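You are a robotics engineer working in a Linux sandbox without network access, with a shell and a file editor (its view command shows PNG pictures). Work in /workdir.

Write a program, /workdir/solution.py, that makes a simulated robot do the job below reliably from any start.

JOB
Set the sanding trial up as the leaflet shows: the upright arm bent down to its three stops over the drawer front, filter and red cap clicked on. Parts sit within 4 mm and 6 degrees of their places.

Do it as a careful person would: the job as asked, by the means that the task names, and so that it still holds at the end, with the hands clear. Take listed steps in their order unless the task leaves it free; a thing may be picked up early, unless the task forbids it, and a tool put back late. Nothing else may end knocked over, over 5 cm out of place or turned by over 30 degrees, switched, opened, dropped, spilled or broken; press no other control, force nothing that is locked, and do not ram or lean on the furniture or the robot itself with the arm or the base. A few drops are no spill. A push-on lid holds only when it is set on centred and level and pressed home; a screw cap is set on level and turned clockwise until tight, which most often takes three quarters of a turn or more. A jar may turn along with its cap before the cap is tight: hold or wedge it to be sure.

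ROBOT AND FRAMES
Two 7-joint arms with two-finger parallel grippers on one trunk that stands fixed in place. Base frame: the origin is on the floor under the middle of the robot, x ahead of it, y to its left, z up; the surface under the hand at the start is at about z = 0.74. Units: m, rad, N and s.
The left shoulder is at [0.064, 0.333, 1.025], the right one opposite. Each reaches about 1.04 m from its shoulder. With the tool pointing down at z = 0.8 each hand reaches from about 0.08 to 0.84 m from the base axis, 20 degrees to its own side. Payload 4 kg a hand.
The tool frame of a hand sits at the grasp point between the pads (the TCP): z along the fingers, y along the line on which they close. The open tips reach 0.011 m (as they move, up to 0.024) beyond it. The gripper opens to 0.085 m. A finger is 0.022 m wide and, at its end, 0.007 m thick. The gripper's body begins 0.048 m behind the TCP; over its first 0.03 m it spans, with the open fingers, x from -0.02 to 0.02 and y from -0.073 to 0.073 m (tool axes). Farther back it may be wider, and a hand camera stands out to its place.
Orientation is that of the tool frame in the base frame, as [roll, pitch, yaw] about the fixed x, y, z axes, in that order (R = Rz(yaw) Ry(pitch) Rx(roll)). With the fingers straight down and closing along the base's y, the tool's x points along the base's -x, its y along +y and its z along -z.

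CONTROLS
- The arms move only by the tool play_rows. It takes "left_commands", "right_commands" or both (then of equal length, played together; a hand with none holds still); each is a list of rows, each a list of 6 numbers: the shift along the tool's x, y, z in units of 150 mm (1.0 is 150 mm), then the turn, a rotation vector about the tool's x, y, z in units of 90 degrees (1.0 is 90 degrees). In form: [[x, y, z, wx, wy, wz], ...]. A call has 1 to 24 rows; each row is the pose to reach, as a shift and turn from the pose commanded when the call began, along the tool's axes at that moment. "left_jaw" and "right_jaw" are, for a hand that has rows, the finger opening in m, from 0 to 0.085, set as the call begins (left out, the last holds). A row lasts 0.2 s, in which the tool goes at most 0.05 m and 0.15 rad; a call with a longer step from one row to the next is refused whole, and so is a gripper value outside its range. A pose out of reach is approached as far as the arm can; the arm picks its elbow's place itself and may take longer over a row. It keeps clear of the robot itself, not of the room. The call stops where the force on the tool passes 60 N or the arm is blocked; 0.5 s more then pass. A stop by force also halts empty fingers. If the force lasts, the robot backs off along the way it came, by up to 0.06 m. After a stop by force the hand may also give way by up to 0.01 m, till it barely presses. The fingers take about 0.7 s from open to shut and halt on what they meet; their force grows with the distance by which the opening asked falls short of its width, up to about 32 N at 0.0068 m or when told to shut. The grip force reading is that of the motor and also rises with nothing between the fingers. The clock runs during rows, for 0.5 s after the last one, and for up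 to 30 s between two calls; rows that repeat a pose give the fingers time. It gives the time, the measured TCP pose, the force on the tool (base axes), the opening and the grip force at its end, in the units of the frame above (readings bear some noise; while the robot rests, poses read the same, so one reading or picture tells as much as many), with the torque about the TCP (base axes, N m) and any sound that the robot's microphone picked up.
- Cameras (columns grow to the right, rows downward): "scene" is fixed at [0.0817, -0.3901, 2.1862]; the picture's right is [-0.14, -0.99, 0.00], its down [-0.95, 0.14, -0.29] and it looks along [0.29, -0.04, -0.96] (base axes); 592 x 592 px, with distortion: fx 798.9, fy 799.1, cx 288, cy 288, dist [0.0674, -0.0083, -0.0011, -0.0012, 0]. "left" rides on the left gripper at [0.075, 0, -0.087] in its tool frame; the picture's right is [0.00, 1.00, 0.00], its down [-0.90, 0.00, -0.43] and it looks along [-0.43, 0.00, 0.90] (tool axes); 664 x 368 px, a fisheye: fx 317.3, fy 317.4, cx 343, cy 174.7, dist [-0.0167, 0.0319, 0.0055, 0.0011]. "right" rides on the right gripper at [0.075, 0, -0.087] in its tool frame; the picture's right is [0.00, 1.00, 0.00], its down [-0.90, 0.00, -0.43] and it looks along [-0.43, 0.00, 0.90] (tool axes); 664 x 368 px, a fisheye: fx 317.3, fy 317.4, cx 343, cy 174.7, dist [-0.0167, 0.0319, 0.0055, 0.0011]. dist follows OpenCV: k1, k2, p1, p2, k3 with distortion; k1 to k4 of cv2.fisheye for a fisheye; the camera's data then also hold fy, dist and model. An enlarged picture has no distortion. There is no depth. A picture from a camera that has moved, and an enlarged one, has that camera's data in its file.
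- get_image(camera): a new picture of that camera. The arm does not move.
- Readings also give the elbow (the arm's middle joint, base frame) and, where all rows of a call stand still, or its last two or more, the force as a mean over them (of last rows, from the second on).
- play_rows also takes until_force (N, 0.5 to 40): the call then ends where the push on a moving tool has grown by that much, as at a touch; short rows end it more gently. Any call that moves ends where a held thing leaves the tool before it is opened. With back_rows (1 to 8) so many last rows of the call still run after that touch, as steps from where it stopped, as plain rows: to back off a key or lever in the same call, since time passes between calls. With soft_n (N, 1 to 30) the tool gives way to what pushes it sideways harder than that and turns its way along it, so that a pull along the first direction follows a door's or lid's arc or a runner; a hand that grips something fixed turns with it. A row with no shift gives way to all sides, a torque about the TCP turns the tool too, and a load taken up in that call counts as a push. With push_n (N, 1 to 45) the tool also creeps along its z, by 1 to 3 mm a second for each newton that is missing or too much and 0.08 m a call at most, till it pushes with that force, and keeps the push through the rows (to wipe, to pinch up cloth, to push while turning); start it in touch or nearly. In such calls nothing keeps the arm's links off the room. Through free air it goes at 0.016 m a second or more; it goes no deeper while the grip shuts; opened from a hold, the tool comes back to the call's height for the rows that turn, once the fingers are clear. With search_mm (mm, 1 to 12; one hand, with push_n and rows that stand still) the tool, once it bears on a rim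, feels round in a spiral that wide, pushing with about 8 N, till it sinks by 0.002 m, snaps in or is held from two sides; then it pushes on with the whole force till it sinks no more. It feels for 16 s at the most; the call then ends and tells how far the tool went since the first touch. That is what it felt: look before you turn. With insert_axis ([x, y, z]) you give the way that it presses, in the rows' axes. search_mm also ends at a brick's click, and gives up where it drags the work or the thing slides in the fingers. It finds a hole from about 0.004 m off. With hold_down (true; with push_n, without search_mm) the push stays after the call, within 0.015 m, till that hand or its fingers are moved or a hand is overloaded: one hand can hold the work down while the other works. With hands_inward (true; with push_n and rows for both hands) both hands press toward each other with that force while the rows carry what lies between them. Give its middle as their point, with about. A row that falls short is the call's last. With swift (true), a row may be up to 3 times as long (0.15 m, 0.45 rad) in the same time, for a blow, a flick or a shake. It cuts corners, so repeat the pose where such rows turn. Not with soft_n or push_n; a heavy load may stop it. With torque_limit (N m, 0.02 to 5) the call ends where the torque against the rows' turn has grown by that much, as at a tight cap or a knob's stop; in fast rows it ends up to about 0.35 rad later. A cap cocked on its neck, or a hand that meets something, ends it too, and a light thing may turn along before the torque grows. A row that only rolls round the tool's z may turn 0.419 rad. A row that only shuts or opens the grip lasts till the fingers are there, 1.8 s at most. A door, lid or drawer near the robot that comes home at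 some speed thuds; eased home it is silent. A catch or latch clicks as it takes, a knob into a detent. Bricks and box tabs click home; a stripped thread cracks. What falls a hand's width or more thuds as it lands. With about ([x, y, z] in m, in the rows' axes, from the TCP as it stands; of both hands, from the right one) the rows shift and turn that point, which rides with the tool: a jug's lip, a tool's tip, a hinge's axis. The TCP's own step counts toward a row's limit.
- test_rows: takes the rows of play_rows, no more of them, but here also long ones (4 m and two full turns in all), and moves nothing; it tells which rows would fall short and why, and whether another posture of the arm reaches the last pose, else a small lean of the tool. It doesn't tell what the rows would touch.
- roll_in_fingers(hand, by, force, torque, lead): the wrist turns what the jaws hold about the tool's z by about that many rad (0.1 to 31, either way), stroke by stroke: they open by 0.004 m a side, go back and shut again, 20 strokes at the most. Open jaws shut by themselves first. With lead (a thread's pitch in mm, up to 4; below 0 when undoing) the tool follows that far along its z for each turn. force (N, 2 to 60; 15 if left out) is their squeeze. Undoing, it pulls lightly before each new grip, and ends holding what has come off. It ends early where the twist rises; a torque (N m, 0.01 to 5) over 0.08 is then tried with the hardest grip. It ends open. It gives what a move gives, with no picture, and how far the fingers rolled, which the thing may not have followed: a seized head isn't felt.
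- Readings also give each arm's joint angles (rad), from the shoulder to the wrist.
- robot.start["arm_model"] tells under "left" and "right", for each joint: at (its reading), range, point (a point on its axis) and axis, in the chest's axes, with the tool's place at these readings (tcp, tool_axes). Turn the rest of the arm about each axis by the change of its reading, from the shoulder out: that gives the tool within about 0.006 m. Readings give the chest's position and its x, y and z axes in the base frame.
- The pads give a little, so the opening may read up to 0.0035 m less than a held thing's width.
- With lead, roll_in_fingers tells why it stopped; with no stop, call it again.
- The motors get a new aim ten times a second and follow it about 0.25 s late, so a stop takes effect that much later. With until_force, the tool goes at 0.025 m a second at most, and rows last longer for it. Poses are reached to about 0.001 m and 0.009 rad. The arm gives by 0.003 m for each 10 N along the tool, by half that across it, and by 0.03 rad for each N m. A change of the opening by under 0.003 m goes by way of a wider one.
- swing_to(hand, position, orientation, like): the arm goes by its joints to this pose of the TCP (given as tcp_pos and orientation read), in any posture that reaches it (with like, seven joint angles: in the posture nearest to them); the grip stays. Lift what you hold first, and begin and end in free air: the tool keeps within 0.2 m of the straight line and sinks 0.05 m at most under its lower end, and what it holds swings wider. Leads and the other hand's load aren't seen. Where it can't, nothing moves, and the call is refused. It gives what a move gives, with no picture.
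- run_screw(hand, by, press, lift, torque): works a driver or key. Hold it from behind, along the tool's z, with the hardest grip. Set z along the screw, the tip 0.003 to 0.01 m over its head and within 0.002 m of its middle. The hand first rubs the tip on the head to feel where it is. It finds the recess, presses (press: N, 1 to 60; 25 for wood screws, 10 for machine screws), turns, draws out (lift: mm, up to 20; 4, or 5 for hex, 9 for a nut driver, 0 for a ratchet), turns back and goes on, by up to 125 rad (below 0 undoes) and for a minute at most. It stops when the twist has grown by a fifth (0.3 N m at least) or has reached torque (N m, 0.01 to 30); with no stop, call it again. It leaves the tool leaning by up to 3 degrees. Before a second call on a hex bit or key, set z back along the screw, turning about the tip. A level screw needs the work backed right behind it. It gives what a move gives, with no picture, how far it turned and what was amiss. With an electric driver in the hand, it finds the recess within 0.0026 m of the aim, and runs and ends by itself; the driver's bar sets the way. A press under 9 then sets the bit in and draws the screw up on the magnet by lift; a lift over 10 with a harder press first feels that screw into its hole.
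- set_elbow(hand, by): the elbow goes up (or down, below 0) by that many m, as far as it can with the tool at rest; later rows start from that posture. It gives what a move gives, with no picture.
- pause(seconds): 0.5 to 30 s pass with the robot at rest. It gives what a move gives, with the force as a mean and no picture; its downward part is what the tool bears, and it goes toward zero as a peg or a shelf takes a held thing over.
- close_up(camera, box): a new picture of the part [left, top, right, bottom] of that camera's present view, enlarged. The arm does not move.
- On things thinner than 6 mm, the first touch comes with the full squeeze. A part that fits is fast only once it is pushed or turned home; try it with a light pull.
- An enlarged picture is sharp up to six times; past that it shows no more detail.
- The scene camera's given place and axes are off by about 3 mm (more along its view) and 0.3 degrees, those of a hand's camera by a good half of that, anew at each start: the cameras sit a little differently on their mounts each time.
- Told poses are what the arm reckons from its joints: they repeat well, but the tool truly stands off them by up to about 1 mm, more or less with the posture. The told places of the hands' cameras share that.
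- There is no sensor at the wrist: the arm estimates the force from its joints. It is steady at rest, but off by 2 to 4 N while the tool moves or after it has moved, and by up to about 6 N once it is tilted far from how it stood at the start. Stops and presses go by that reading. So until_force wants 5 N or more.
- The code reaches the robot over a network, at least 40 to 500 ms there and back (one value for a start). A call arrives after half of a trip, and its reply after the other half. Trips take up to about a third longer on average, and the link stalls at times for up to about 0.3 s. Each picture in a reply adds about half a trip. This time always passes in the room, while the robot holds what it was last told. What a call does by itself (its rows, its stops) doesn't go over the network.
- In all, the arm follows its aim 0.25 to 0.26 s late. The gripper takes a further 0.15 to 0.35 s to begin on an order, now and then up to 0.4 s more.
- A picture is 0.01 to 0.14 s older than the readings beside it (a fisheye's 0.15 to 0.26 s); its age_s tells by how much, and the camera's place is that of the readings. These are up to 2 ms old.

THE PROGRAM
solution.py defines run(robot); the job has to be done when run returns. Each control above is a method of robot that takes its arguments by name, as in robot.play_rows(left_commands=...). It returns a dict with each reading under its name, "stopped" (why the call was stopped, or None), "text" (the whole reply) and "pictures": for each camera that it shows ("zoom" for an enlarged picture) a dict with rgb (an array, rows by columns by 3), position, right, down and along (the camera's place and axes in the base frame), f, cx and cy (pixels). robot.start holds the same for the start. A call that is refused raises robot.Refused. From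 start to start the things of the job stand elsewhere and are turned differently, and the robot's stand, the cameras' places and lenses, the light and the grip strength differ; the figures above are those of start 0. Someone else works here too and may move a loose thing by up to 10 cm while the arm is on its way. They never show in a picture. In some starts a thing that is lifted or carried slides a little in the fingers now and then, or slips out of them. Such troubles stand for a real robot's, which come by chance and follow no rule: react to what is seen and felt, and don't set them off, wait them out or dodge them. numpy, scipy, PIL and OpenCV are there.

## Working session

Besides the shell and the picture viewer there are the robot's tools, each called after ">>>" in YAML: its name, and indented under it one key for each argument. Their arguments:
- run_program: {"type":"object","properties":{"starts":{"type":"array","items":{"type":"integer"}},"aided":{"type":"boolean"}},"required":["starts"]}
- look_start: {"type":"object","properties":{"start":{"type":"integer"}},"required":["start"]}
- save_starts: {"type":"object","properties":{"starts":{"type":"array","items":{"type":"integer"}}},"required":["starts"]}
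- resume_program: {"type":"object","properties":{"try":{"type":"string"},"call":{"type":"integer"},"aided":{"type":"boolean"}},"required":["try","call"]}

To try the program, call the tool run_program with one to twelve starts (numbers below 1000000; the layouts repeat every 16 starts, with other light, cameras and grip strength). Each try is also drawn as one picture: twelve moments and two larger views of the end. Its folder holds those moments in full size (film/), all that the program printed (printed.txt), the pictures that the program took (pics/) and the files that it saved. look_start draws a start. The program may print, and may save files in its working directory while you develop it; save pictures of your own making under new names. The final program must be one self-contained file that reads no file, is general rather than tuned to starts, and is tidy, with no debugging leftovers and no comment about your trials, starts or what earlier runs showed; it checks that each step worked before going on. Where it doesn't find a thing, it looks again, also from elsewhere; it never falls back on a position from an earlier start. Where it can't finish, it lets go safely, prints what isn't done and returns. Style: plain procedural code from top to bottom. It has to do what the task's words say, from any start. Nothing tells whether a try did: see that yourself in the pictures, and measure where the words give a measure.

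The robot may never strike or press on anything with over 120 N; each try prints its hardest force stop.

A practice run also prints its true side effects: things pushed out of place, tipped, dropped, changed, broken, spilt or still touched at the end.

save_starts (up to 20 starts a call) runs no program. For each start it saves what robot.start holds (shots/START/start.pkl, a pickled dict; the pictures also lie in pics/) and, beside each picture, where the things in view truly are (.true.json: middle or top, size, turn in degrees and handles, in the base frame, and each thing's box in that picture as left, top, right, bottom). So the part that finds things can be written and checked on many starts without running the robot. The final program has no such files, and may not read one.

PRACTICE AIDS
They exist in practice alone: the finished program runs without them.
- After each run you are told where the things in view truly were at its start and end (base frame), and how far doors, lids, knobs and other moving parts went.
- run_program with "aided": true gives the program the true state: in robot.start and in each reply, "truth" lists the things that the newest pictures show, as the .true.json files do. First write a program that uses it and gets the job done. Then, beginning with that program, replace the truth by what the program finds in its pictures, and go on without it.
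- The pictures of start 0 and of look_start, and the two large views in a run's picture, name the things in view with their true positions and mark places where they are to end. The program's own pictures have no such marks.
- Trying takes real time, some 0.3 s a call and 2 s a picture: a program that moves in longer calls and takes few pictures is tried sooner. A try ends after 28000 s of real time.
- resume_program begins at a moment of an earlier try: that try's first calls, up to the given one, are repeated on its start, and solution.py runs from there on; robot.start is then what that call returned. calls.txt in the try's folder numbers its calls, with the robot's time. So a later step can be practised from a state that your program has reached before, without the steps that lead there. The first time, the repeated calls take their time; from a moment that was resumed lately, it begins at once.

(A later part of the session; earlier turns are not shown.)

```bash
cd /workdir && cat mk.sh && ls src my runs && wc -l src/* && cat src/10_head.py src/15_kinds.py src/20_kin.py
```

```text
#!/bin/bash
# usage: mk.sh [dev file ...]
cd /workdir; cat src/[0-9]*.py "$@" > solution.py; python3 -c "import ast;ast.parse(open('/workdir/solution.py').read())"
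my:
a.png
b.png
data.py
fake.py
geo.py
grid0.png
grid1.png
grid2.png
grid3.png
l1.png
l2.png
l3.png
lib.py
mont.py
t1.py
t10.py
t11.py
t12.py
t13.py
t14.py
t15.py
t16.py
t17.py
t2.py
t3.py
t4.py
t5.py
t6.py
t7.py
t8.py
t9.py
tab.py

runs:
002_start1
003_start7
004_start8
005_start5
006_start10
006_start4
007_start0
007_start10
007_start14
007_start15
007_start2
007_start9
008_start3
009_start3

src:
10_head.py
15_kinds.py
20_kin.py
30_world.py
40_motion.py
50_cam.py
55_look.py
60_fit.py
65_find.py
70_plan.py
base0.py
dev_collect.py
dev_log.py
dev_push.py
kin0.py
   99 src/10_head.py
   61 src/15_kinds.py
  128 src/20_kin.py
  125 src/30_world.py
  210 src/40_motion.py
  135 src/50_cam.py
  126 src/55_look.py
  178 src/60_fit.py
  135 src/65_find.py
  184 src/70_plan.py
   56 src/base0.py
   26 src/dev_collect.py
   35 src/dev_log.py
   45 src/dev_push.py
   18 src/kin0.py
 1561 total
"""Sets the sanding trial up as its leaflet shows.

Order of work: back fence, four bench dogs, drawer front, the model arm bent to its three
stops, dust filter, two ring weights, keeper cap.

Poses are 4 x 4 matrices in the base frame. Fixed measures of the kit are given in the bed's
frame: origin on the floor under the middle of the bed, x toward the model arm, y toward the
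leaflet, z up. A part's own frame has z pointing up when the part is in its place.
"""
from types import SimpleNamespace

import cv2
import numpy as np
from scipy.optimize import least_squares
from scipy.sparse.csgraph import dijkstra
from scipy.spatial.transform import Rotation

HANDS = ("left", "right")
X, Y, Z = np.eye(3)
DEG = np.pi / 180

TABLE_Z, BOARD_Z, BLOCK_Z, BED_Z = 0.740, 0.752, 0.766, 0.770
FENCE_HOLES = np.array([[-0.095, 0.008, BED_Z], [0.005, 0.008, BED_Z]])
DOG_HOLES = np.array([[0.039, -0.030, BED_Z], [-0.129, -0.030, BED_Z],
                      [0.005, -0.068, BED_Z], [-0.095, -0.068, BED_Z]])
BED_HOLES = np.vstack([FENCE_HOLES, DOG_HOLES])
BLOCK_HOLES = np.array([[0.195, -0.100, BLOCK_Z], [0.240, -0.100, BLOCK_Z], [0.195, -0.055, BLOCK_Z],
                        [0.240, -0.055, BLOCK_Z], [-0.290, -0.050, BLOCK_Z], [-0.290, 0.050, BLOCK_Z]])
NEST = np.array([-0.045, -0.030, BED_Z])

# The model arm: its lowest pivot, the lengths of its two links, and its three stops.
SHOULDER = np.array([0.122, 0.0, 0.802])
LINKS = (0.145, 0.125)
STOPS = np.array([20, 90, 70]) * DEG

# All that lies on the bench stays under LOW_Z; hands and their loads travel above HOVER_Z.
LOW_Z, HOVER_Z = 0.805, 0.835

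# What the program knows about the robot and the bench.
S = SimpleNamespace()


class Trouble(Exception):
    """An attempt at a step did not work out."""


# ---------------------------------------------------------------- poses

def frame(place=(0, 0, 0), axes=np.eye(3)):
    pose = np.eye(4)
    pose[:3, :3], pose[:3, 3] = axes, place
    return pose


def turn(vector):
    return frame(axes=Rotation.from_rotvec(vector).as_matrix())


def apply(pose, points):
    return np.asarray(points) @ pose[:3, :3].T + pose[:3, 3]


def shifted(pose, by):
    return frame(by) @ pose


def unit(vectors):
    return vectors / (np.linalg.norm(vectors, axis=-1, keepdims=True) + 1e-12)


def turn_between(first, second):
    """Rotation vector, in the first pose's axes, that leads to the second pose."""
    return Rotation.from_matrix(first[:3, :3].T @ second[:3, :3]).as_rotvec()


def between(first, second, share):
    pose = first @ turn(share * turn_between(first, second))
    pose[:3, 3] += share * (second[:3, 3] - first[:3, 3])
    return pose


def tool_axes(yaw, pitch=0.0):
    """Fingers down with the camera on the side of yaw; a positive pitch raises the camera."""
    return turn(Z * yaw) @ turn(X * np.pi) @ turn(Y * pitch)


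def on_bed(*points):
    return apply(S.bed, np.squeeze(points))


def in_bed(points):
    return apply(np.linalg.inv(S.bed), points)


def tip_reach(opening):
    """How far the finger tips stand out beyond the TCP."""
    return np.sqrt(0.0571 ** 2 - (opening / 2 - 0.0049) ** 2) - 0.0328


# ---------------------------------------------------------------- the loose parts

def circle(radius, count=24, z=0.0):
    angles = np.arange(count) * 2 * np.pi / count
    return np.column_stack([radius * np.cos(angles), radius * np.sin(angles), np.full(count, z)])


def turned(*profile):
    """Corner points of a round body with these (radius, height) steps."""
    return np.vstack([circle(radius, 36, z) for radius, z in profile])


def squared(*profile):
    """Corner points of a square body with these (half length, half width, height) steps."""
    return np.array([(a * x, b * y, z) for x, y, z in profile for a in (-1, 1) for b in (-1, 1)])


PIN = turned((0.004, 0), (0.004, -0.012), (0.0023, -0.014))

# For each kind of part: how many there are, its colour, its area from above in square mm, and its
# body's length (0 if round), width and height; the convex pieces whose outlines have that colour;
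# the pins or the hole on its underside; the range of heights at which the fingers may pinch it.
KINDS = {kind.name: kind for kind in (
    SimpleNamespace(name="fence", count=1, colour="orange", area=(1100, 4500), length=0.14, width=0.016, height=0.014,
                    pieces=[squared((0.07, 0.008, 0), (0.07, 0.008, 0.0116), (0.0678, 0.0056, 0.014))],
                    marks=[PIN + X * 0.05, PIN - X * 0.05], waist=(0.001, 0.012)),
    SimpleNamespace(name="dog", count=4, colour="orange", area=(70, 800), length=0, width=0.016, height=0.014,
                    pieces=[turned((0.008, 0), (0.008, 0.011), (0.0057, 0.014))],
                    marks=[PIN], waist=(0, 0.011)),
    SimpleNamespace(name="drawer front", count=1, colour="white", area=(4500, 13000), length=0.15, width=0.058,
                    height=0.018, pieces=[squared((0.075, 0.029, 0.018))], marks=[], waist=(0.004, 0.018)),
    SimpleNamespace(name="filter", count=1, colour="black", area=(200, 2200), length=0, width=0.031, height=0.05,
                    pieces=[turned((0.015, 0.0445), (0.015, 0.05)), turned((0.0155, 0), (0.0155, 0.011))],
                    marks=[], waist=(0.03, 0.05)),
    SimpleNamespace(name="ring", count=2, colour="gold", area=(300, 3000), length=0, width=0.036, height=0.012,
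                    pieces=[turned((0.018, 0.0003), (0.018, 0.0117))], marks=[], waist=(0, 0.012)),
    SimpleNamespace(name="cap", count=1, colour="red", area=(90, 900), length=0, width=0.018, height=0.018,
                    pieces=[turned((0.0089, 0), (0.0089, 0.015), (0.0056, 0.018))],
                    marks=[turned((0.0046, 0))], waist=(0, 0.015)))}


def middle(part):
    return apply(part.pose, Z * part.kind.height / 2)


def corners(kind):
    """Points all over a part, pins included."""
    body = np.vstack(kind.pieces + [kind.pieces[0] * [1, 1, 0]])
    if kind.length:
        body = np.vstack([body * [share, 1, 1] for share in np.linspace(0, 1, 6)])
    return np.vstack([body[::1 if kind.length else 3]] + [mark[::6] for mark in kind.marks])


def parts_of(kind, placed):
    return [part for part in S.parts if part.kind is kind and part.placed == placed]


def forget(part):
    S.parts = [one for one in S.parts if one is not part]


# ---------------------------------------------------------------- the robot's arms

def joints(hand):
    return np.array(S.reading[hand + "_joint angles"])


def tool(hand):
    axes = Rotation.from_euler("xyz", S.reading[hand + "_orientation"]).as_matrix()
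    return frame(S.reading[hand + "_tcp_pos"], axes)


def other(hand):
    return HANDS[1 - HANDS.index(hand)]


def read_arm(hand):
    model = S.reading["arm_model"][hand]
    chest = frame(S.reading["chest position"], np.array(S.reading["chest axes"]).T)
    return SimpleNamespace(at=np.array(model["at"]), limits=np.array(model["range"]),
                           points=apply(chest, model["point"]),
                           axes=unit(np.array(model["axis"]) @ chest[:3, :3].T),
                           tool=chest @ frame(model["tcp"], np.array(model["tool_axes"]).T))


def chain(hand, postures):
    """Tool poses, joint points and joint axes for an array of postures."""
    arm = S.arms[hand]
    count = len(postures)
    axes, shift = np.tile(np.eye(3), (count, 1, 1)), np.zeros((count, 3))
    points, directions = [], []
    for point, axis, angle in zip(arm.points, arm.axes, (postures - arm.at).T):
        points.append(axes @ point + shift)
        directions.append(axes @ axis)
        skew = np.cross(np.eye(3), axis)
        angle = angle[:, None, None]
        axes = axes @ (np.eye(3) + np.sin(angle) * skew + (1 - np.cos(angle)) * (skew @ skew))
        shift = points[-1] - axes @ point
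    poses = np.tile(np.eye(4), (count, 1, 1))
    poses[:, :3, :3], poses[:, :3, 3] = axes, shift
    return poses @ arm.tool, np.stack(points, 1), np.stack(directions, 1)


def follow(hand, postures, goals, steps=4):
    """The postures that reach the goal poses with the least joint motion, and which got there."""
    for step in range(steps + 1):
        poses, points, axes = chain(hand, postures)
        twist = Rotation.from_matrix(goals[:, :3, :3] @ poses[:, :3, :3].transpose(0, 2, 1)).as_rotvec()
        miss = np.hstack([goals[:, :3, 3] - poses[:, :3, 3], twist])
        if step == steps:
            return postures, np.linalg.norm(miss, axis=1) < 0.002
        rates = np.concatenate([np.cross(axes, poses[:, None, :3, 3] - points), axes], 2)
        square = rates.transpose(0, 2, 1) @ rates + 1e-4 * np.eye(6)
        change = (rates @ np.linalg.solve(square, miss[..., None]))[..., 0]
        postures = postures + change / np.maximum(1, np.abs(change).max(1, keepdims=True) / 0.4)


def limit_room(hand, postures):
    low, high = S.arms[hand].limits.T
    return np.minimum(postures - low, high - postures).min(-1)


def zyz_angles(axes, sign):
    return np.stack([np.arctan2(sign * axes[:, 1, 2], sign * axes[:, 0, 2]),
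                     sign * np.arccos(np.clip(axes[:, 2, 2], -1, 1)),
                     np.arctan2(sign * axes[:, 2, 1], -sign * axes[:, 2, 0])], 1)


def postures_for(hand, goals):
    """Postures with a raised elbow that reach the goals: (index of the goal, posture, swivel)."""
    points = S.arms[hand].points
    upper, fore = np.linalg.norm(points[3] - points[1]), np.linalg.norm(points[5] - points[3])
    shoulder = np.append(points[0, :2], points[1, 2])
    line = goals[:, :3, 3] - np.linalg.norm(S.arms[hand].tool[:3, 3] - points[5]) * goals[:, :3, 2] - shoulder
    span = np.linalg.norm(line, axis=1)
    index, swivel = np.meshgrid(np.flatnonzero((span > 0.23) & (span < upper + fore - 0.004)),
                                np.arange(-60, 61, 15) * DEG)
    index, swivel = index.ravel(), swivel.ravel()
    if not len(index):
        return index, np.zeros((0, 7)), swivel
    line, span = line[index], span[index, None]
    side = unit(np.cross(Z, line))
    hinge = np.cos(swivel)[:, None] * side + np.sin(swivel)[:, None] * np.cross(unit(line), side)
    lead = (upper ** 2 + span ** 2 - fore ** 2) / (2 * upper * span)
    first = lead * unit(line) + np.sqrt(1 - lead ** 2) * np.cross(unit(line), hinge)
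    second = unit(line - upper * first)
    bend = np.arccos(np.clip((first * second).sum(1, keepdims=True), -1, 1))
    at_shoulder = np.stack([np.cross(hinge, first), hinge, first], 2)
    at_wrist = np.stack([np.cross(hinge, second), hinge, second], 1) @ (goals[index, :3, :3] * [-1, -1, 1])
    sense = np.sign(S.arms[hand].axes[0, 2])
    seeds = np.vstack([np.hstack([zyz_angles(at_shoulder, a), bend, zyz_angles(at_wrist, b)])
                       for a in (1, -1) for b in (1, -1)]) * [sense, 1, -sense, 1, -sense, 1, -sense]
    index, swivel = np.tile(index, 4), np.tile(swivel, 4)
    keep = (limit_room(hand, seeds) > 0.03) & (np.abs(seeds[:, 2]) < 2.3)
    index, seeds, swivel = index[keep], seeds[keep], swivel[keep]
    if not len(index):
        return index, seeds, swivel
    postures, reached = follow(hand, seeds, goals[index], 3)
    return index[reached], postures[reached], swivel[reached]


def hand_balls(opening):
    """Spheres (x, y, z, radius) that enclose the gripper, in the tool frame."""
    tip, half = tip_reach(opening), opening / 2
    balls = [(0.075, 0, -0.104, 0.028), (0.045, 0, -0.118, 0.020), (-0.042, 0, -0.091, 0.022),
             (-0.042, 0, -0.110, 0.022), (0, 0, -0.070, 0.030), (0, 0, -0.108, 0.047),
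             (0, 0, -0.150, 0.050), (0, 0, -0.195, 0.050), (0.055, 0, -0.149, 0.024)]
    for side in (-1, 1):
        balls += [(x, side * (half + 0.0037), tip - 0.0037, 0.0037) for x in (-0.0075, 0, 0.0075)]
        balls += [(x, side * (half + y), tip, 0) for x in (-0.011, 0.011) for y in (0, 0.007)]
        balls += [(x, side * (half + 0.0065), tip - back, 0.0065)
                  for x in (-0.005, 0.005) for back in (0.013, 0.023, 0.033)]
        balls += [(x, side * (half + 0.016), tip - 0.047, 0.014) for x in (-0.007, 0.007)]
        balls += [(0, side * (half / 2 + 0.035), tip / 2 - 0.058, 0.021), (0, side * 0.055, -0.073, 0.023),
                  (0, side * (half / 2 + 0.012), -0.045, 0.022), (0.056, side * 0.030, -0.149, 0.025)]
    return np.array(balls)


ARM_RADII = np.array([0.062, 0.066, 0.072, 0.088, 0.072, 0.062, 0.060, 0.068, 0.080, 0.064])


def arm_balls(poses, points):
    """Centres of the spheres that enclose the upper arm, the forearm and the wrist."""
    shoulder, elbow, wrist = points[:, 1], points[:, 3], points[:, 5]
    return np.stack([shoulder + share * (elbow - shoulder) for share in (0.45, 0.65, 0.83, 1)]
                    + [elbow + share * (wrist - elbow) for share in (0.2, 0.4, 0.6, 0.8, 1)]
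                    + [wrist + 0.06 * poses[:, :3, 2]], 1)
```

```bash
cd /workdir && cat src/30_world.py src/40_motion.py
```

```text
# ---------------------------------------------------------------- what is in the way

def solid(pose, half, radius=0.0):
    """A box with these half sizes, grown by the radius in its x-y plane (so also a cylinder)."""
    return np.concatenate([np.linalg.inv(pose)[:3].ravel(), half, [radius]])


def bed_box(x, y, z):
    low, high = np.array([x, y, z]).T
    return solid(S.bed @ frame((low + high) / 2), (high - low) / 2)


def distances(points, solids):
    """Distance from each point to each solid; the solids make the last axis."""
    solids = np.asarray(solids, np.float32)
    poses = solids[:, :12].reshape(-1, 3, 4)
    flat = points.reshape(-1, 3).astype(np.float32)
    x, y, z = (np.maximum(np.abs(flat @ poses[:, i, :3].T + poses[:, i, 3]) - solids[:, 12 + i], 0)
               for i in range(3))
    across = np.maximum(np.sqrt(x * x + y * y) - solids[:, 15], 0)
    return np.sqrt(across * across + z * z).reshape(points.shape[:-1] + (len(solids),))


def link_frames(angles):
    """Frames of the model arm's upper arm, forearm and head: at the pivot, z along the link."""
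    upper = S.bed @ frame(SHOULDER) @ turn(-Y * angles[0])
    fore = upper @ frame(Z * LINKS[0]) @ turn(-Y * angles[1])
    return upper, fore, fore @ frame(Z * LINKS[1]) @ turn(-Y * angles[2]) @ frame(Y * NEST[1])


def link_solids(angles):
    """The solids of the model arm, as one list for each of its three links."""
    upper, fore, head = link_frames(angles)
    across = turn(X * np.pi / 2)
    return ([solid(upper @ frame([0, 0.021, 0.073]), [0, 0, 0.06], 0.019),
             solid(upper @ frame([0, 0.042, LINKS[0]]) @ across, [0, 0, 0.047], 0.025)],
            [solid(fore @ frame([0, 0.065, 0.063]), [0, 0, 0.05], 0.017),
             solid(fore @ frame([0, 0.065, LINKS[1]]) @ across, [0, 0, 0.023], 0.023),
             solid(fore @ frame([0, 0.018, LINKS[1]]) @ across, [0, 0, 0.026], 0.013)],
            [solid(head @ across, [0, 0, 0.026], 0.021),
             solid(head @ frame(Z * 0.043), [0, 0, 0.032], 0.026),
             solid(head @ frame(Z * 0.087), [0.04, 0.025, 0.013]),
             solid(head @ frame([0.05, 0, 0.0665]), [0.03, 0.014, 0.0055]),
             solid(head @ frame([0.062, 0, 0.055]), [0, 0, 0.006], 0.009),
             solid(head @ frame(-Z * 0.021), [0, 0, 0.003], 0.017),
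             solid(head @ frame(-Z * 0.042), [0, 0, 0.02], 0.004)])


def part_solid(part):
    kind, low = part.kind, corners(part.kind)[:, 2].min()
    pose, half = part.pose @ frame(Z * (kind.height + low) / 2), (kind.height - low) / 2
    if kind.length:
        return solid(pose, [kind.length / 2, kind.width / 2, half])
    return solid(pose, [0, 0, half], kind.width / 2)


def leaflet_solids():
    return [solid(pose @ turn(-X * 30 * DEG) @ frame([0, 0.03, 0.145]), [0.215, 0.032, 0.165]) for pose in S.leaflets]


def fixed_solids():
    """The bench and what stands on it for good. Until the bed is found, all that lies low."""
    if S.bed is None:
        return [solid(frame([1.3, 0, 0.6]), [1.1, 2, 0.58])]
    return [bed_box((-0.6, 1.6), (-0.22, 0.8), (0.6, TABLE_Z)),
            bed_box((-0.315, 0.265), (-0.13, 0.13), (0.7, BOARD_Z)),
            bed_box((-0.15, 0.15), (-0.1, 0.1), (0.7, BED_Z)),
            bed_box((0.177, 0.258), (-0.118, -0.037), (0.7, BLOCK_Z)),
            bed_box((-0.303, -0.277), (-0.08, 0.08), (0.7, BLOCK_Z)),
            bed_box((0.095, 0.149), (-0.004, 0.094), (0.7, 0.828)),
            bed_box((0.36, 1.2), (0.06, 0.5), (0.7, 0.775)),
            bed_box((0.28, 0.5), (0.32, 0.5), (0.7, 0.80)),
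            bed_box((0.55, 1.4), (0.33, 0.8), (0.7, 1.03)),
            bed_box((-2, 2), (0.6, 0.9), (0, 2)),
            solid(S.rail, [0.023, 0.1, 0.009])] + leaflet_solids()


def scene_solids(skip=()):
    """Everything on the bench, but for the parts to skip."""
    if S.bed is None:
        return fixed_solids()
    parts = [part_solid(part) for part in S.parts if not any(part is one for one in skip)]
    return fixed_solids() + sum(link_solids(S.bend), []) + parts


def airspace_solids(skip=()):
    """What to keep clear of in free flight: also the layer in which unseen things may lie."""
    return scene_solids(skip) + ([] if S.bed is None else [bed_box((-0.6, 1.6), (-0.22, 0.8), (0.6, LOW_Z))])


def body_solids(hand, posture=None):
    """The robot's trunk, the scene camera, and the other arm in the given posture or as it stands."""
    solids = [solid(frame([0, 0, 0.68]), [0.16, 0.48, 0.05]), solid(frame([-0.065, 0, 1.0]), [0, 0, 0.3], 0.05),
              solid(frame([-0.05, 0, 1.5]), [0.085, 0.095, 0.13])]
    solids += [solid(frame(np.append(S.arms[one].points[0, :2], 0.88)), [0, 0, 0.19], 0.065) for one in HANDS]
    solids += [solid(frame(S.lenses["scene"].pose[:3, 3]), [0, 0, 0.06], 0.06)]
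    poses, points, _ = chain(other(hand), (joints(other(hand)) if posture is None else posture)[None])
    solids += [solid(frame(centre), [0, 0, radius], radius + 0.01)
               for centre, radius in zip(arm_balls(poses, points)[0], ARM_RADII)]
    return solids + [solid(poses[0] @ frame([0.01, 0, -0.09]), [0, 0, 0.13], 0.095)]


def hand_gaps(poses, balls, solids):
    """Least gap between the hand and each solid, for each tool pose."""
    centres = balls[:, :3] @ poses[..., :3, :3].swapaxes(-1, -2) + poses[..., None, :3, 3]
    return (distances(centres, solids) - balls[:, 3:]).min(-2)


def arm_gaps(hand, postures, solids):
    """Least gap between the arm's links and each solid; the last is from upper arm to gripper."""
    poses, points, _ = chain(hand, postures)
    centres = arm_balls(poses, points)
    gripper = poses[:, :3, 3] - 0.08 * poses[:, :3, 2]
    return np.column_stack([(distances(centres, solids) - ARM_RADII[:, None]).min(1),
                            np.linalg.norm(centres[:, :3] - gripper[:, None], axis=2).min(1) - 0.18])


def load_balls(part):
    """Points of a held part, as small spheres in the tool frame."""
    if part is None:
        return np.zeros((0, 4))
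    points = apply(part.in_hand, corners(part.kind))
    return np.column_stack([points, np.full(len(points), 0.002)])


# ---------------------------------------------------------------- moving

def note(reply):
    S.reading.update(reply)
    return reply


def opening_of(hand):
    return S.reading[hand + "_opening"]


def glide(hand, goals, step=0.04, jaw=None, rest=0, **options):
    """Move the tool along straight lines through the goal poses."""
    start = last = tool(hand)
    poses = []
    for goal in np.reshape(goals, (-1, 4, 4)):
        size = max(np.linalg.norm(goal[:3, 3] - last[:3, 3]) / step, np.linalg.norm(turn_between(last, goal)) / 0.12)
        count = max(1, int(np.ceil(size)))
        poses += [between(last, goal, (i + 1) / count) for i in range(count)]
        last = goal
    poses += [last] * rest
    if jaw is not None:
        options[hand + "_jaw"] = float(np.clip(jaw, 0, 0.085))
    while True:
        rows = [np.append((pose[:3, 3] - start[:3, 3]) @ start[:3, :3] / 0.15,
                          turn_between(start, pose) / (np.pi / 2)).tolist() for pose in poses[:24]]
        reply = note(S.robot.play_rows(**{hand + "_commands": rows}, **options))
        start, poses = poses[:24][-1], poses[24:]
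        if reply["stopped"] or not poses:
            return reply


def set_jaw(hand, opening):
    return note(S.robot.play_rows(**{hand + "_commands": [[0] * 6], hand + "_jaw": float(opening)}))


def settle(hand, goal, step=0.04):
    """Glide to the pose through free air and take out what error is left."""
    for _ in range(3):
        if glide(hand, goal, step)["stopped"]:
            raise Trouble("the hand met something on its way")
        error = np.linalg.norm(tool(hand)[:3, 3] - goal[:3, 3])
        if error < 0.0008 and np.linalg.norm(turn_between(tool(hand), goal)) < 0.012:
            return
    if error > 0.003:
        raise Trouble("the hand did not reach its pose")


JOINT_WEIGHTS = np.array([1.0, 1.0, 0.7, 0.8, 0.6, 0.7, 0.5])


def free_gaps(hand, postures, solids):
    """Least gap between the whole arm, with what it holds, and each solid."""
    balls = np.vstack([hand_balls(opening_of(hand)), load_balls(S.held[hand])])
    gaps = arm_gaps(hand, postures, solids)
    gaps[:, :-1] = np.minimum(gaps[:, :-1], hand_gaps(chain(hand, postures)[0], balls, solids))
    return gaps


def find_route(hand, goal, solids, margin):
    """Postures from the present one to the goal, joined by clear straight lines in joint space."""
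    ends = np.array([joints(hand), goal])
    end_gaps = free_gaps(hand, ends, solids)

    def clear(nodes, first, second):
        sweep = np.abs(nodes[first] - nodes[second]) @ [0.8, 0.8, 0.6, 0.6, 0.35, 0.35, 0.12]
        shares = np.linspace(0, 1, int(sweep / 0.025) + 3)
        needed = margin
        for node, away in ((first, shares * sweep), (second, (1 - shares) * sweep)):
            if node < 2:
                needed = np.minimum(needed, end_gaps[node] - 0.002 + 0.08 * away[:, None])
        return (free_gaps(hand, nodes[first] + shares[:, None] * (nodes[second] - nodes[first]), solids) > needed).all()

    if clear(ends, 0, 1):
        return ends
    for spread in (0.0, 0.25, 0.6):
        shares = np.repeat([0, 0, 0.25, 0.5, 0.75, 1, 1], 16)[:, None]
        seeds = ends[0] + shares * (ends[1] - ends[0]) + spread * S.random.normal(size=(len(shares), 7))
        goals = chain(hand, seeds)[0]
        rise = S.random.uniform(0.03, 0.35, (len(goals), 1))
        goals[:, :3, 3] += rise * (Z + S.random.normal(size=(len(goals), 3)) * [0.5, 0.5, 0])
        seeds = np.vstack([follow(hand, seeds, goals)[0], S.parked[hand]])
        usable = (limit_room(hand, seeds) > 0.05) & (free_gaps(hand, seeds, solids).min(1) > margin)
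        nodes = np.vstack([ends, seeds[usable]])
        lengths = np.linalg.norm((nodes[:, None] - nodes) * JOINT_WEIGHTS, axis=2) + 0.3
        checked = {(0, 1)}
        lengths[0, 1] = lengths[1, 0] = 0
        for _ in range(150):
            before = dijkstra(lengths, indices=1, return_predecessors=True)[1]
            if before[0] < 0:
                break
            route = [0]
            while route[-1] != 1:
                route.append(before[route[-1]])
            for edge in zip(route, route[1:]):
                if edge not in checked and not clear(nodes, *edge):
                    lengths[edge] = lengths[edge[::-1]] = 0
                    break
                checked.add(edge)
            else:
                return nodes[route]
    return None


def swing(hand, start, goal):
    """Go straight in joint space, in pieces short enough for the tool to stay near its chord."""
    poses = chain(hand, np.linspace(start, goal, 9))[0]
    places = poses[:, :3, 3]
    bow = np.linalg.norm(places - np.linspace(places[0], places[-1], 9), axis=1).max()
    if bow > 0.1 or places[:, 2].min() < min(places[0, 2], places[-1, 2]) - 0.025:
        swing(hand, start, (start + goal) / 2)
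        swing(hand, (start + goal) / 2, goal)
        return
    try:
        reply = note(S.robot.swing_to(hand=hand, position=places[-1].tolist(), like=goal.tolist(),
                                      orientation=Rotation.from_matrix(poses[-1, :3, :3]).as_euler("xyz").tolist()))
    except S.robot.Refused as refusal:
        raise Trouble(f"a swing was refused ({refusal})")
    if reply["stopped"] or np.linalg.norm(tool(hand)[:3, 3] - places[-1]) > 0.01:
        raise Trouble(f"a swing fell short ({reply['stopped']})")


def travel(hand, goal):
    """Bring the arm to this posture through free air, with the other arm out of the way."""
    if S.busy not in (None, hand):
        park(S.busy)
    S.busy = hand
    solids = airspace_solids([S.held[hand]]) + body_solids(hand)
    for margin in (0.025, 0.012):
        route = find_route(hand, goal, solids, margin)
        if route is not None:
            for posture in route[1:]:
                swing(hand, joints(hand), posture)
            return
    raise Trouble("there is no clear way for the arm")


def parking_posture(hand):
    """A posture with the hand high up and to its own side."""
    side = np.sign(S.arms[hand].points[0, 1])
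    goals = np.array([shifted(tool_axes(side * 55 * DEG), [0.22, side * 0.58, 1.24])])
    _, postures, swivel = postures_for(hand, goals)
    return postures[np.argmin(np.abs(swivel) + np.abs(postures[:, [2, 4, 6]]).sum(1))]


def park(hand):
    if np.abs(joints(hand) - S.parked[hand])[[1, 3, 5]].max() > 0.1 or S.busy == hand:
        S.busy = None
        travel(hand, S.parked[hand])
    S.busy = None


def crowding(gaps, least=0.0015):
    """The cost of passing near solids, which make the last axis."""
    return np.where(gaps.min(-1) > least, 3 * (np.clip(1 - gaps / 0.007, 0, 1) ** 2).sum(-1), np.inf)


def choose(options, balls, solids, hands, least=0.0015):
    """Pick the cheapest option that an arm can carry out. An option has a cost and a path of tool
    poses, which is entered from free air and then followed along straight lines. Returns the
    option with its hand, its first posture and its whole cost filled in, or None."""
    if not options:
        return None
    paths = np.array([option.path for option in options])
    gaps = hand_gaps(paths, balls, solids)
    costs = np.array([option.cost for option in options]) + crowding(gaps.min(1), least)
    fit = np.flatnonzero(np.isfinite(costs) & (gaps[:, [0, -1]].min((1, 2)) > 0.01))
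    fit = fit[np.argsort(costs[fit])]
    best = None
    for first in range(0, len(fit), 48):
        batch = fit[first:first + 48]
        if best is not None and costs[batch[0]] > best.total - 1.0:
            break
        for hand in hands:
            found = cheapest_posture(hand, paths[batch], costs[batch], solids)
            if found is not None and (best is None or found[0] < best.total):
                best = SimpleNamespace(**vars(options[batch[found[1]]]), hand=hand, total=found[0], posture=found[2])
    return best


def cheapest_posture(hand, paths, costs, solids):
    index, postures, swivel = postures_for(hand, paths[:, 0])
    if not len(index):
        return None
    tracks, sound = [postures], np.ones(len(index), bool)
    for step in range(1, paths.shape[1]):
        postures, reached = follow(hand, postures, paths[index, step], 3)
        sound &= reached & (np.abs(postures - tracks[-1]).max(1) < 0.6)
        tracks.append(postures)
    tracks = np.stack(tracks, 1)
    room = limit_room(hand, tracks).min(1)
    totals = (costs[index] + 0.45 * np.linalg.norm((tracks[:, 0] - joints(hand)) * JOINT_WEIGHTS, axis=1)
              + 0.7 * swivel ** 2 + 5 * np.maximum(0.35 - room, 0) + 3 * np.maximum(0.7 - tracks[:, :, 3].min(1), 0)
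              + 1.0 * (S.busy not in (None, hand)) + 1.5 * (tracks[:, 0, 5] < 0))
    order = np.flatnonzero(sound & (room > 0.08) & (tracks[:, :, 3].min(1) > 0.25))
    order = order[np.argsort(totals[order])]
    around = solids + body_solids(hand, S.parked[other(hand)])
    best = None
    for first in range(0, len(order), 60):
        batch = order[first:first + 60]
        if best is not None and totals[batch[0]] > best[0]:
            break
        gaps = arm_gaps(hand, tracks[batch].reshape(-1, 7), around).reshape(len(batch), -1).min(1)
        worth = np.where(gaps > 0.008, totals[batch] + 30 * np.maximum(0.04 - gaps, 0), np.inf)
        pick = np.argmin(worth)
        if np.isfinite(worth[pick]) and (best is None or worth[pick] < best[0]):
            best = worth[pick], index[batch[pick]], tracks[batch[pick], 0]
    return best
```

```bash
cd /workdir && cat src/50_cam.py src/55_look.py
```

```text
# ---------------------------------------------------------------- cameras

def as_view(picture, name):
    """A picture with its camera's pose (x right, y down, z along) and its lens."""
    axes = np.column_stack([picture["right"], picture["down"], picture["along"]])
    told = frame(picture["position"], Rotation.from_matrix(axes).as_matrix())
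    return SimpleNamespace(name=name, rgb=np.asarray(picture["rgb"]), told=told, pose=told @ S.mounts[name],
                           focal=np.array([picture["f"], picture.get("fy", picture["f"])]),
                           centre=np.array([picture["cx"], picture["cy"]]),
                           model=picture.get("model"), dist=picture.get("dist"), maps={})


def project(view, points):
    local = (np.asarray(points) - view.pose[:3, 3]) @ view.pose[:3, :3]
    flat, depth = local[..., :2], local[..., 2:]
    if view.model == "fisheye":
        angle = np.arctan2(np.linalg.norm(flat, axis=-1, keepdims=True), depth)
        flat = unit(flat) * angle * np.polyval([*view.dist[::-1], 1], angle ** 2)
    else:
        flat = flat / np.maximum(depth, 1e-3)
    if view.model == "radial":
        k1, k2, p1, p2, k3 = view.dist
        square = np.minimum((flat ** 2).sum(-1, keepdims=True), 1)
        flat = flat * (np.polyval([k3, k2, k1, 1], square) + 2 * (flat @ [p2, p1])[..., None]) + square * [p2, p1]
    return flat * view.focal + view.centre


def rays(view, pixels):
    flat = (np.asarray(pixels, float) - view.centre) / view.focal
    if view.model is None:
        return unit(np.concatenate([flat, np.ones_like(flat[..., :1])], -1)) @ view.pose[:3, :3].T
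    guess = flat
    for _ in range(6):
        size = np.linalg.norm(guess, axis=-1, keepdims=True)
        angle = size if view.model == "fisheye" else np.arctan(size)
        along = np.concatenate([unit(guess) * np.sin(angle), np.cos(angle)], -1) @ view.pose[:3, :3].T
        guess = guess + flat - (project(view, view.pose[:3, 3] + along) - view.centre) / view.focal
    return along


def at_height(view, pixels, height):
    along = rays(view, pixels)
    return view.pose[:3, 3] + along * (height - view.pose[2, 3]) / np.minimum(along[..., 2:], -1e-3)


def inside(view, pixels, border=0):
    size = np.array(view.rgb.shape[1::-1])
    return ((pixels >= border) & (pixels <= size - 1 - border)).all(-1)


def sample(view, image, points):
    """The image's values where the points appear; the points make a two-dimensional array."""
    return cv2.remap(image, project(view, points).astype(np.float32), None, cv2.INTER_LINEAR)


def snapshot(name):
    return as_view(S.robot.get_image(camera=name)["pictures"][name], name)


def camera_pose(hand):
    return tool(hand) @ S.lens_place[hand] @ S.mounts[hand]


def close_up(hand, points, margin):
    """An enlarged picture of the points, with a margin in metres round them."""
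    lens = SimpleNamespace(**{**vars(S.lenses[hand]), "pose": camera_pose(hand)})
    points = np.reshape(points, (-1, 3))
    pixels = project(lens, (points[:, None] + margin * np.vstack([np.eye(3), -np.eye(3)])).reshape(-1, 3))
    size = np.array(lens.rgb.shape[1::-1])
    middle, half = (pixels.min(0) + pixels.max(0)) / 2, max(np.ptp(pixels, axis=0).max() / 2, 50)
    box = np.append(np.clip(middle - half, 0, size - 20), np.clip(middle + half, 20, size))
    return as_view(S.robot.close_up(camera=hand, box=box.tolist())["pictures"]["zoom"], hand)


def grey(view):
    return cv2.cvtColor(view.rgb, cv2.COLOR_RGB2GRAY).astype(np.float32)


def grid(x, y, z, step):
    """Points on a level rectangle, as an array of rows."""
    columns, rows = np.meshgrid(np.arange(*x, step), np.arange(*y, step))
    return np.dstack([columns, rows, np.full_like(rows, z)])


def hidden(origin, points, solids, near=0.015):
    """Whether a solid stands between the origin and each point."""
    points = np.reshape(points, (-1, 3))
    back = origin - points
    lengths = np.linalg.norm(back, axis=1)[:, None, None]
    steps = near + (np.minimum(lengths, 0.55) - near) * np.linspace(0, 1, 45)[:, None] ** 1.5
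    return distances(points[:, None] + steps * unit(back)[:, None], solids).min((1, 2)) < 0.003


# ---------------------------------------------------------------- finding the bed

def dark_spots(view, points):
    """Places among the grid of points (1 mm apart) that look like a hole in an even surface."""
    flat = np.log(sample(view, grey(view), points) + 5)
    rim = np.stack([np.roll(flat, np.round(offset[:2]).astype(int), (0, 1)) for offset in circle(9, 12)])
    depth = np.partition(rim, 1, axis=0)[1] - cv2.GaussianBlur(flat, (0, 0), 1.8)
    peaks = (depth > 0.16) & (depth == cv2.dilate(depth, np.ones((13, 13)))) & (rim.std(0) < 0.5 * depth)
    return points[peaks][np.argsort(-depth[peaks])[:250]]


def yellowness(view):
    rgb = cv2.GaussianBlur(view.rgb.astype(np.float32), (0, 0), 1) + 5
    return np.log(rgb[..., 0] / rgb[..., 2])


def match_bed(view):
    """The bed's pose from the pattern of holes in this picture, and the number of holes that agree."""
    spots = dark_spots(view, grid((0.15, 0.95), (-0.95, 0.95), BED_Z, 0.001))
    spots = spots[:, 0] + 1j * spots[:, 1]
    holes = np.vstack([BED_HOLES, BLOCK_HOLES]) @ [1, 1j, 0]
    colour = yellowness(view)
    on, off = grid((-0.13, 0.06), (-0.085, 0.06), BED_Z, 0.02), grid((-0.28, 0.1), (-0.122, -0.115), BOARD_Z, 0.02)
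    best = None, 0
    for a, b in ((0, 1), (2, 3), (4, 5), (0, 4), (1, 5), (0, 2), (1, 3), (3, 4), (2, 5), (0, 5), (1, 4)):
        spans = spots - spots[:, None]
        for i, j in zip(*np.nonzero(np.abs(np.abs(spans) - abs(holes[b] - holes[a])) < 0.004)):
            spin = np.exp(1j * np.angle(spans[i, j] / (holes[b] - holes[a])))
            misses = np.abs(spots - (spots[i] + (holes[:, None] - holes[a]) * spin))
            found = misses.min(1) < np.repeat([0.005, 0.011], 6)
            if found[:6].sum() < 4 or found.sum() <= max(best[1], 4):
                continue
            seen, known = spots[misses.argmin(1)][found], holes[found]
            spin = np.exp(1j * np.angle(np.vdot(known - known.mean(), seen - seen.mean())))
            origin = seen.mean() - spin * known.mean()
            bed = frame([origin.real, origin.imag, 0]) @ turn(Z * np.angle(spin))
            contrast = np.median(sample(view, colour, apply(bed, off))) - np.median(sample(view, colour, apply(bed, on)))
            if contrast > 0.15 and bed[:3, 3] @ bed[:3, 1] > 0:
                best = bed, found.sum()
    return best


# ---------------------------------------------------------------- choosing views

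def view_options(points, ranges, slant, unlike, solids):
    """Tool poses from which the points are in plain view, at best from the given slant to the
    vertical and from another side than the earlier views."""
    points = np.reshape(points, (-1, 3))
    centre = points.mean(0)
    lens = S.lens_place["left"]
    options = []
    for rank, distance in enumerate(ranges):
        for yaw in np.arange(0, 360, 15) * DEG:
            for pitch in np.array([-25, -12, 0, 12, 30, 45, 62]) * DEG:
                camera = tool_axes(yaw, pitch) @ lens
                sight = apply(turn(camera[:3, 0] * 4 * DEG), camera[:3, 2])
                origin = centre - distance * sight
                sameness = sum(max(0, 1 - np.arccos(np.clip(sight @ unit(centre - old), -1, 1)) / (42 * DEG))
                               for old in unlike)
                cost = 0.6 * rank + 2 * abs(np.arccos(-sight[2]) - slant) + 0.8 * max(pitch, 0) + 6 * sameness
                options.append(SimpleNamespace(cost=cost, origin=origin,
                                               path=[shifted(tool_axes(yaw, pitch), origin - camera[:3, 3])]))
    for option in options:
        option.cost += 8 * hidden(option.origin, points, solids).mean()
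    return options


def go_look(points, ranges, slant=25 * DEG, unlike=(), hands=None, skip=()):
    """Bring a hand's camera to a view of the points, and return that hand."""
    options = view_options(points, ranges, slant, unlike, scene_solids(skip))
    choice = choose(options, hand_balls(0.085), airspace_solids(), hands or S.hands, least=0.025)
    if choice is None:
        raise Trouble("no hand can get a view")
    travel(choice.hand, choice.posture)
    if opening_of(choice.hand) < 0.08 and S.held[choice.hand] is None:
        set_jaw(choice.hand, 0.085)
    return choice.hand


# ---------------------------------------------------------------- measuring the bed

def find_hole(view, guess, reach):
    """Middle of the hole within reach of the guess, in the guess's level plane, or None."""
    step, radius = 0.00025, 0.0043
    size = reach + 0.008
    points = guess + grid((-size, size), (-size, size), 0, step)
    if not inside(view, project(view, guess + circle(0.007, 8))).all():
        return None
    image = grey(view)
    pattern = (np.linalg.norm(grid((-0.007, 0.0071), (-0.007, 0.0071), 0, step), axis=2) > radius).astype(np.float32)
    _, score, _, (column, row) = cv2.minMaxLoc(cv2.matchTemplate(sample(view, image, points), pattern, cv2.TM_CCOEFF_NORMED))
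    if score < 0.75:
        return None
    middle = points[row + len(pattern) // 2, column + len(pattern) // 2]
    spokes, radii = circle(1, 32), np.arange(0.003, 0.0058, 0.00005)
    profiles = cv2.GaussianBlur(sample(view, image, middle + spokes[:, None] * radii[:, None]), (9, 1), 2.5)
    edges = radii[np.gradient(profiles, axis=1).argmax(1)]
    fit = least_squares(lambda p: (spokes[:, :2] @ p[:2] + p[2] - edges) * 1e3, [0, 0, radius],
                        loss="cauchy", f_scale=0.15)
    return middle + [*fit.x[:2], 0] if abs(fit.x[2] - radius) < 0.0007 else None


def small_move(values):
    return frame(values[:3] * 1e-3) @ turn(values[3:] * 1e-3)


def adjust_cameras():
    """Fit the bed's pose and the errors of the camera mounts to all sightings of the holes."""
    start = S.bed

    def unpack(values):
        bed = start @ small_move(np.array([values[0], values[1], 0, 0, 0, values[2]]))
        return bed, {"left": small_move(values[3:9]), "right": small_move(values[9:15])}

    def misses(values):
        bed, mounts = unpack(values)
        sags = values[15:].reshape(-1, 6)
        rows = [values[3:15] / 2.5, (sags / [0.5, 0.5, 0.5, 1, 1, 1]).ravel()]
        for (view, holes, pixels), sag in zip(S.sightings, sags):
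            view.pose = view.told @ mounts[view.name] @ small_move(sag)
            rows.append((project(view, apply(bed, holes)) - pixels).ravel() / 0.5)
        return np.concatenate(rows)

    S.bed, mounts = unpack(least_squares(misses, np.zeros(15 + 6 * len(S.sightings)), loss="soft_l1", f_scale=2).x)
    S.mounts.update(mounts)


def calibrate(hand):
    """Look at the bed's holes from several sides, to learn how this hand's camera really sits."""
    origins, greys = [], []
    for _ in range(6):
        try:
            go_look(on_bed(BED_HOLES), [0.21, 0.27], 28 * DEG, origins, [hand])
        except Trouble:
            break
        view = close_up(hand, on_bed(BED_HOLES), 0.022)
        origins.append(view.pose[:3, 3])
        found = [find_hole(view, hole, 0.014) for hole in on_bed(BED_HOLES)]
        seen = [i for i, hole in enumerate(found) if hole is not None]
        if len(seen) >= 4:
            face = sample(view, view.rgb, on_bed(grid((-0.11, 0.02), (-0.055, -0.005), BED_Z, 0.004)))
            greys.append(np.median(face, axis=(0, 1)) + 4)
            S.greys[hand] = np.median(greys, axis=0)
            S.sightings.append((view, BED_HOLES[seen], project(view, [found[i] for i in seen])))
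            adjust_cameras()
        if len(greys) == 4:
            break
    return len(greys) >= 3


def wake_up(robot):
    S.robot, S.reading, S.random = robot, dict(robot.start), np.random.default_rng(0)
    S.arms = {hand: read_arm(hand) for hand in HANDS}
    S.parked = {hand: parking_posture(hand) for hand in HANDS}
    S.mounts = {name: np.eye(4) for name in ("scene",) + HANDS}
    S.lenses = {name: as_view(robot.start["pictures"][name], name) for name in S.mounts}
    S.lens_place = {hand: np.linalg.inv(tool(hand)) @ S.lenses[hand].told for hand in HANDS}
    S.held, S.greys, S.overlooked = dict.fromkeys(HANDS), {}, {}
    S.bed, S.busy, S.parts, S.sightings, S.bend = None, None, [], [], np.zeros(3)


def find_bed():
    views = list(S.lenses.values())
    S.bed, count = max((match_bed(view) for view in views), key=lambda match: match[1])
    S.rail = S.bed @ frame([0.322, 0.185, TABLE_Z + 0.009])
    S.leaflets = [S.bed @ frame([x, 0.15, TABLE_Z]) for x in (-0.12, 0.0)]
```

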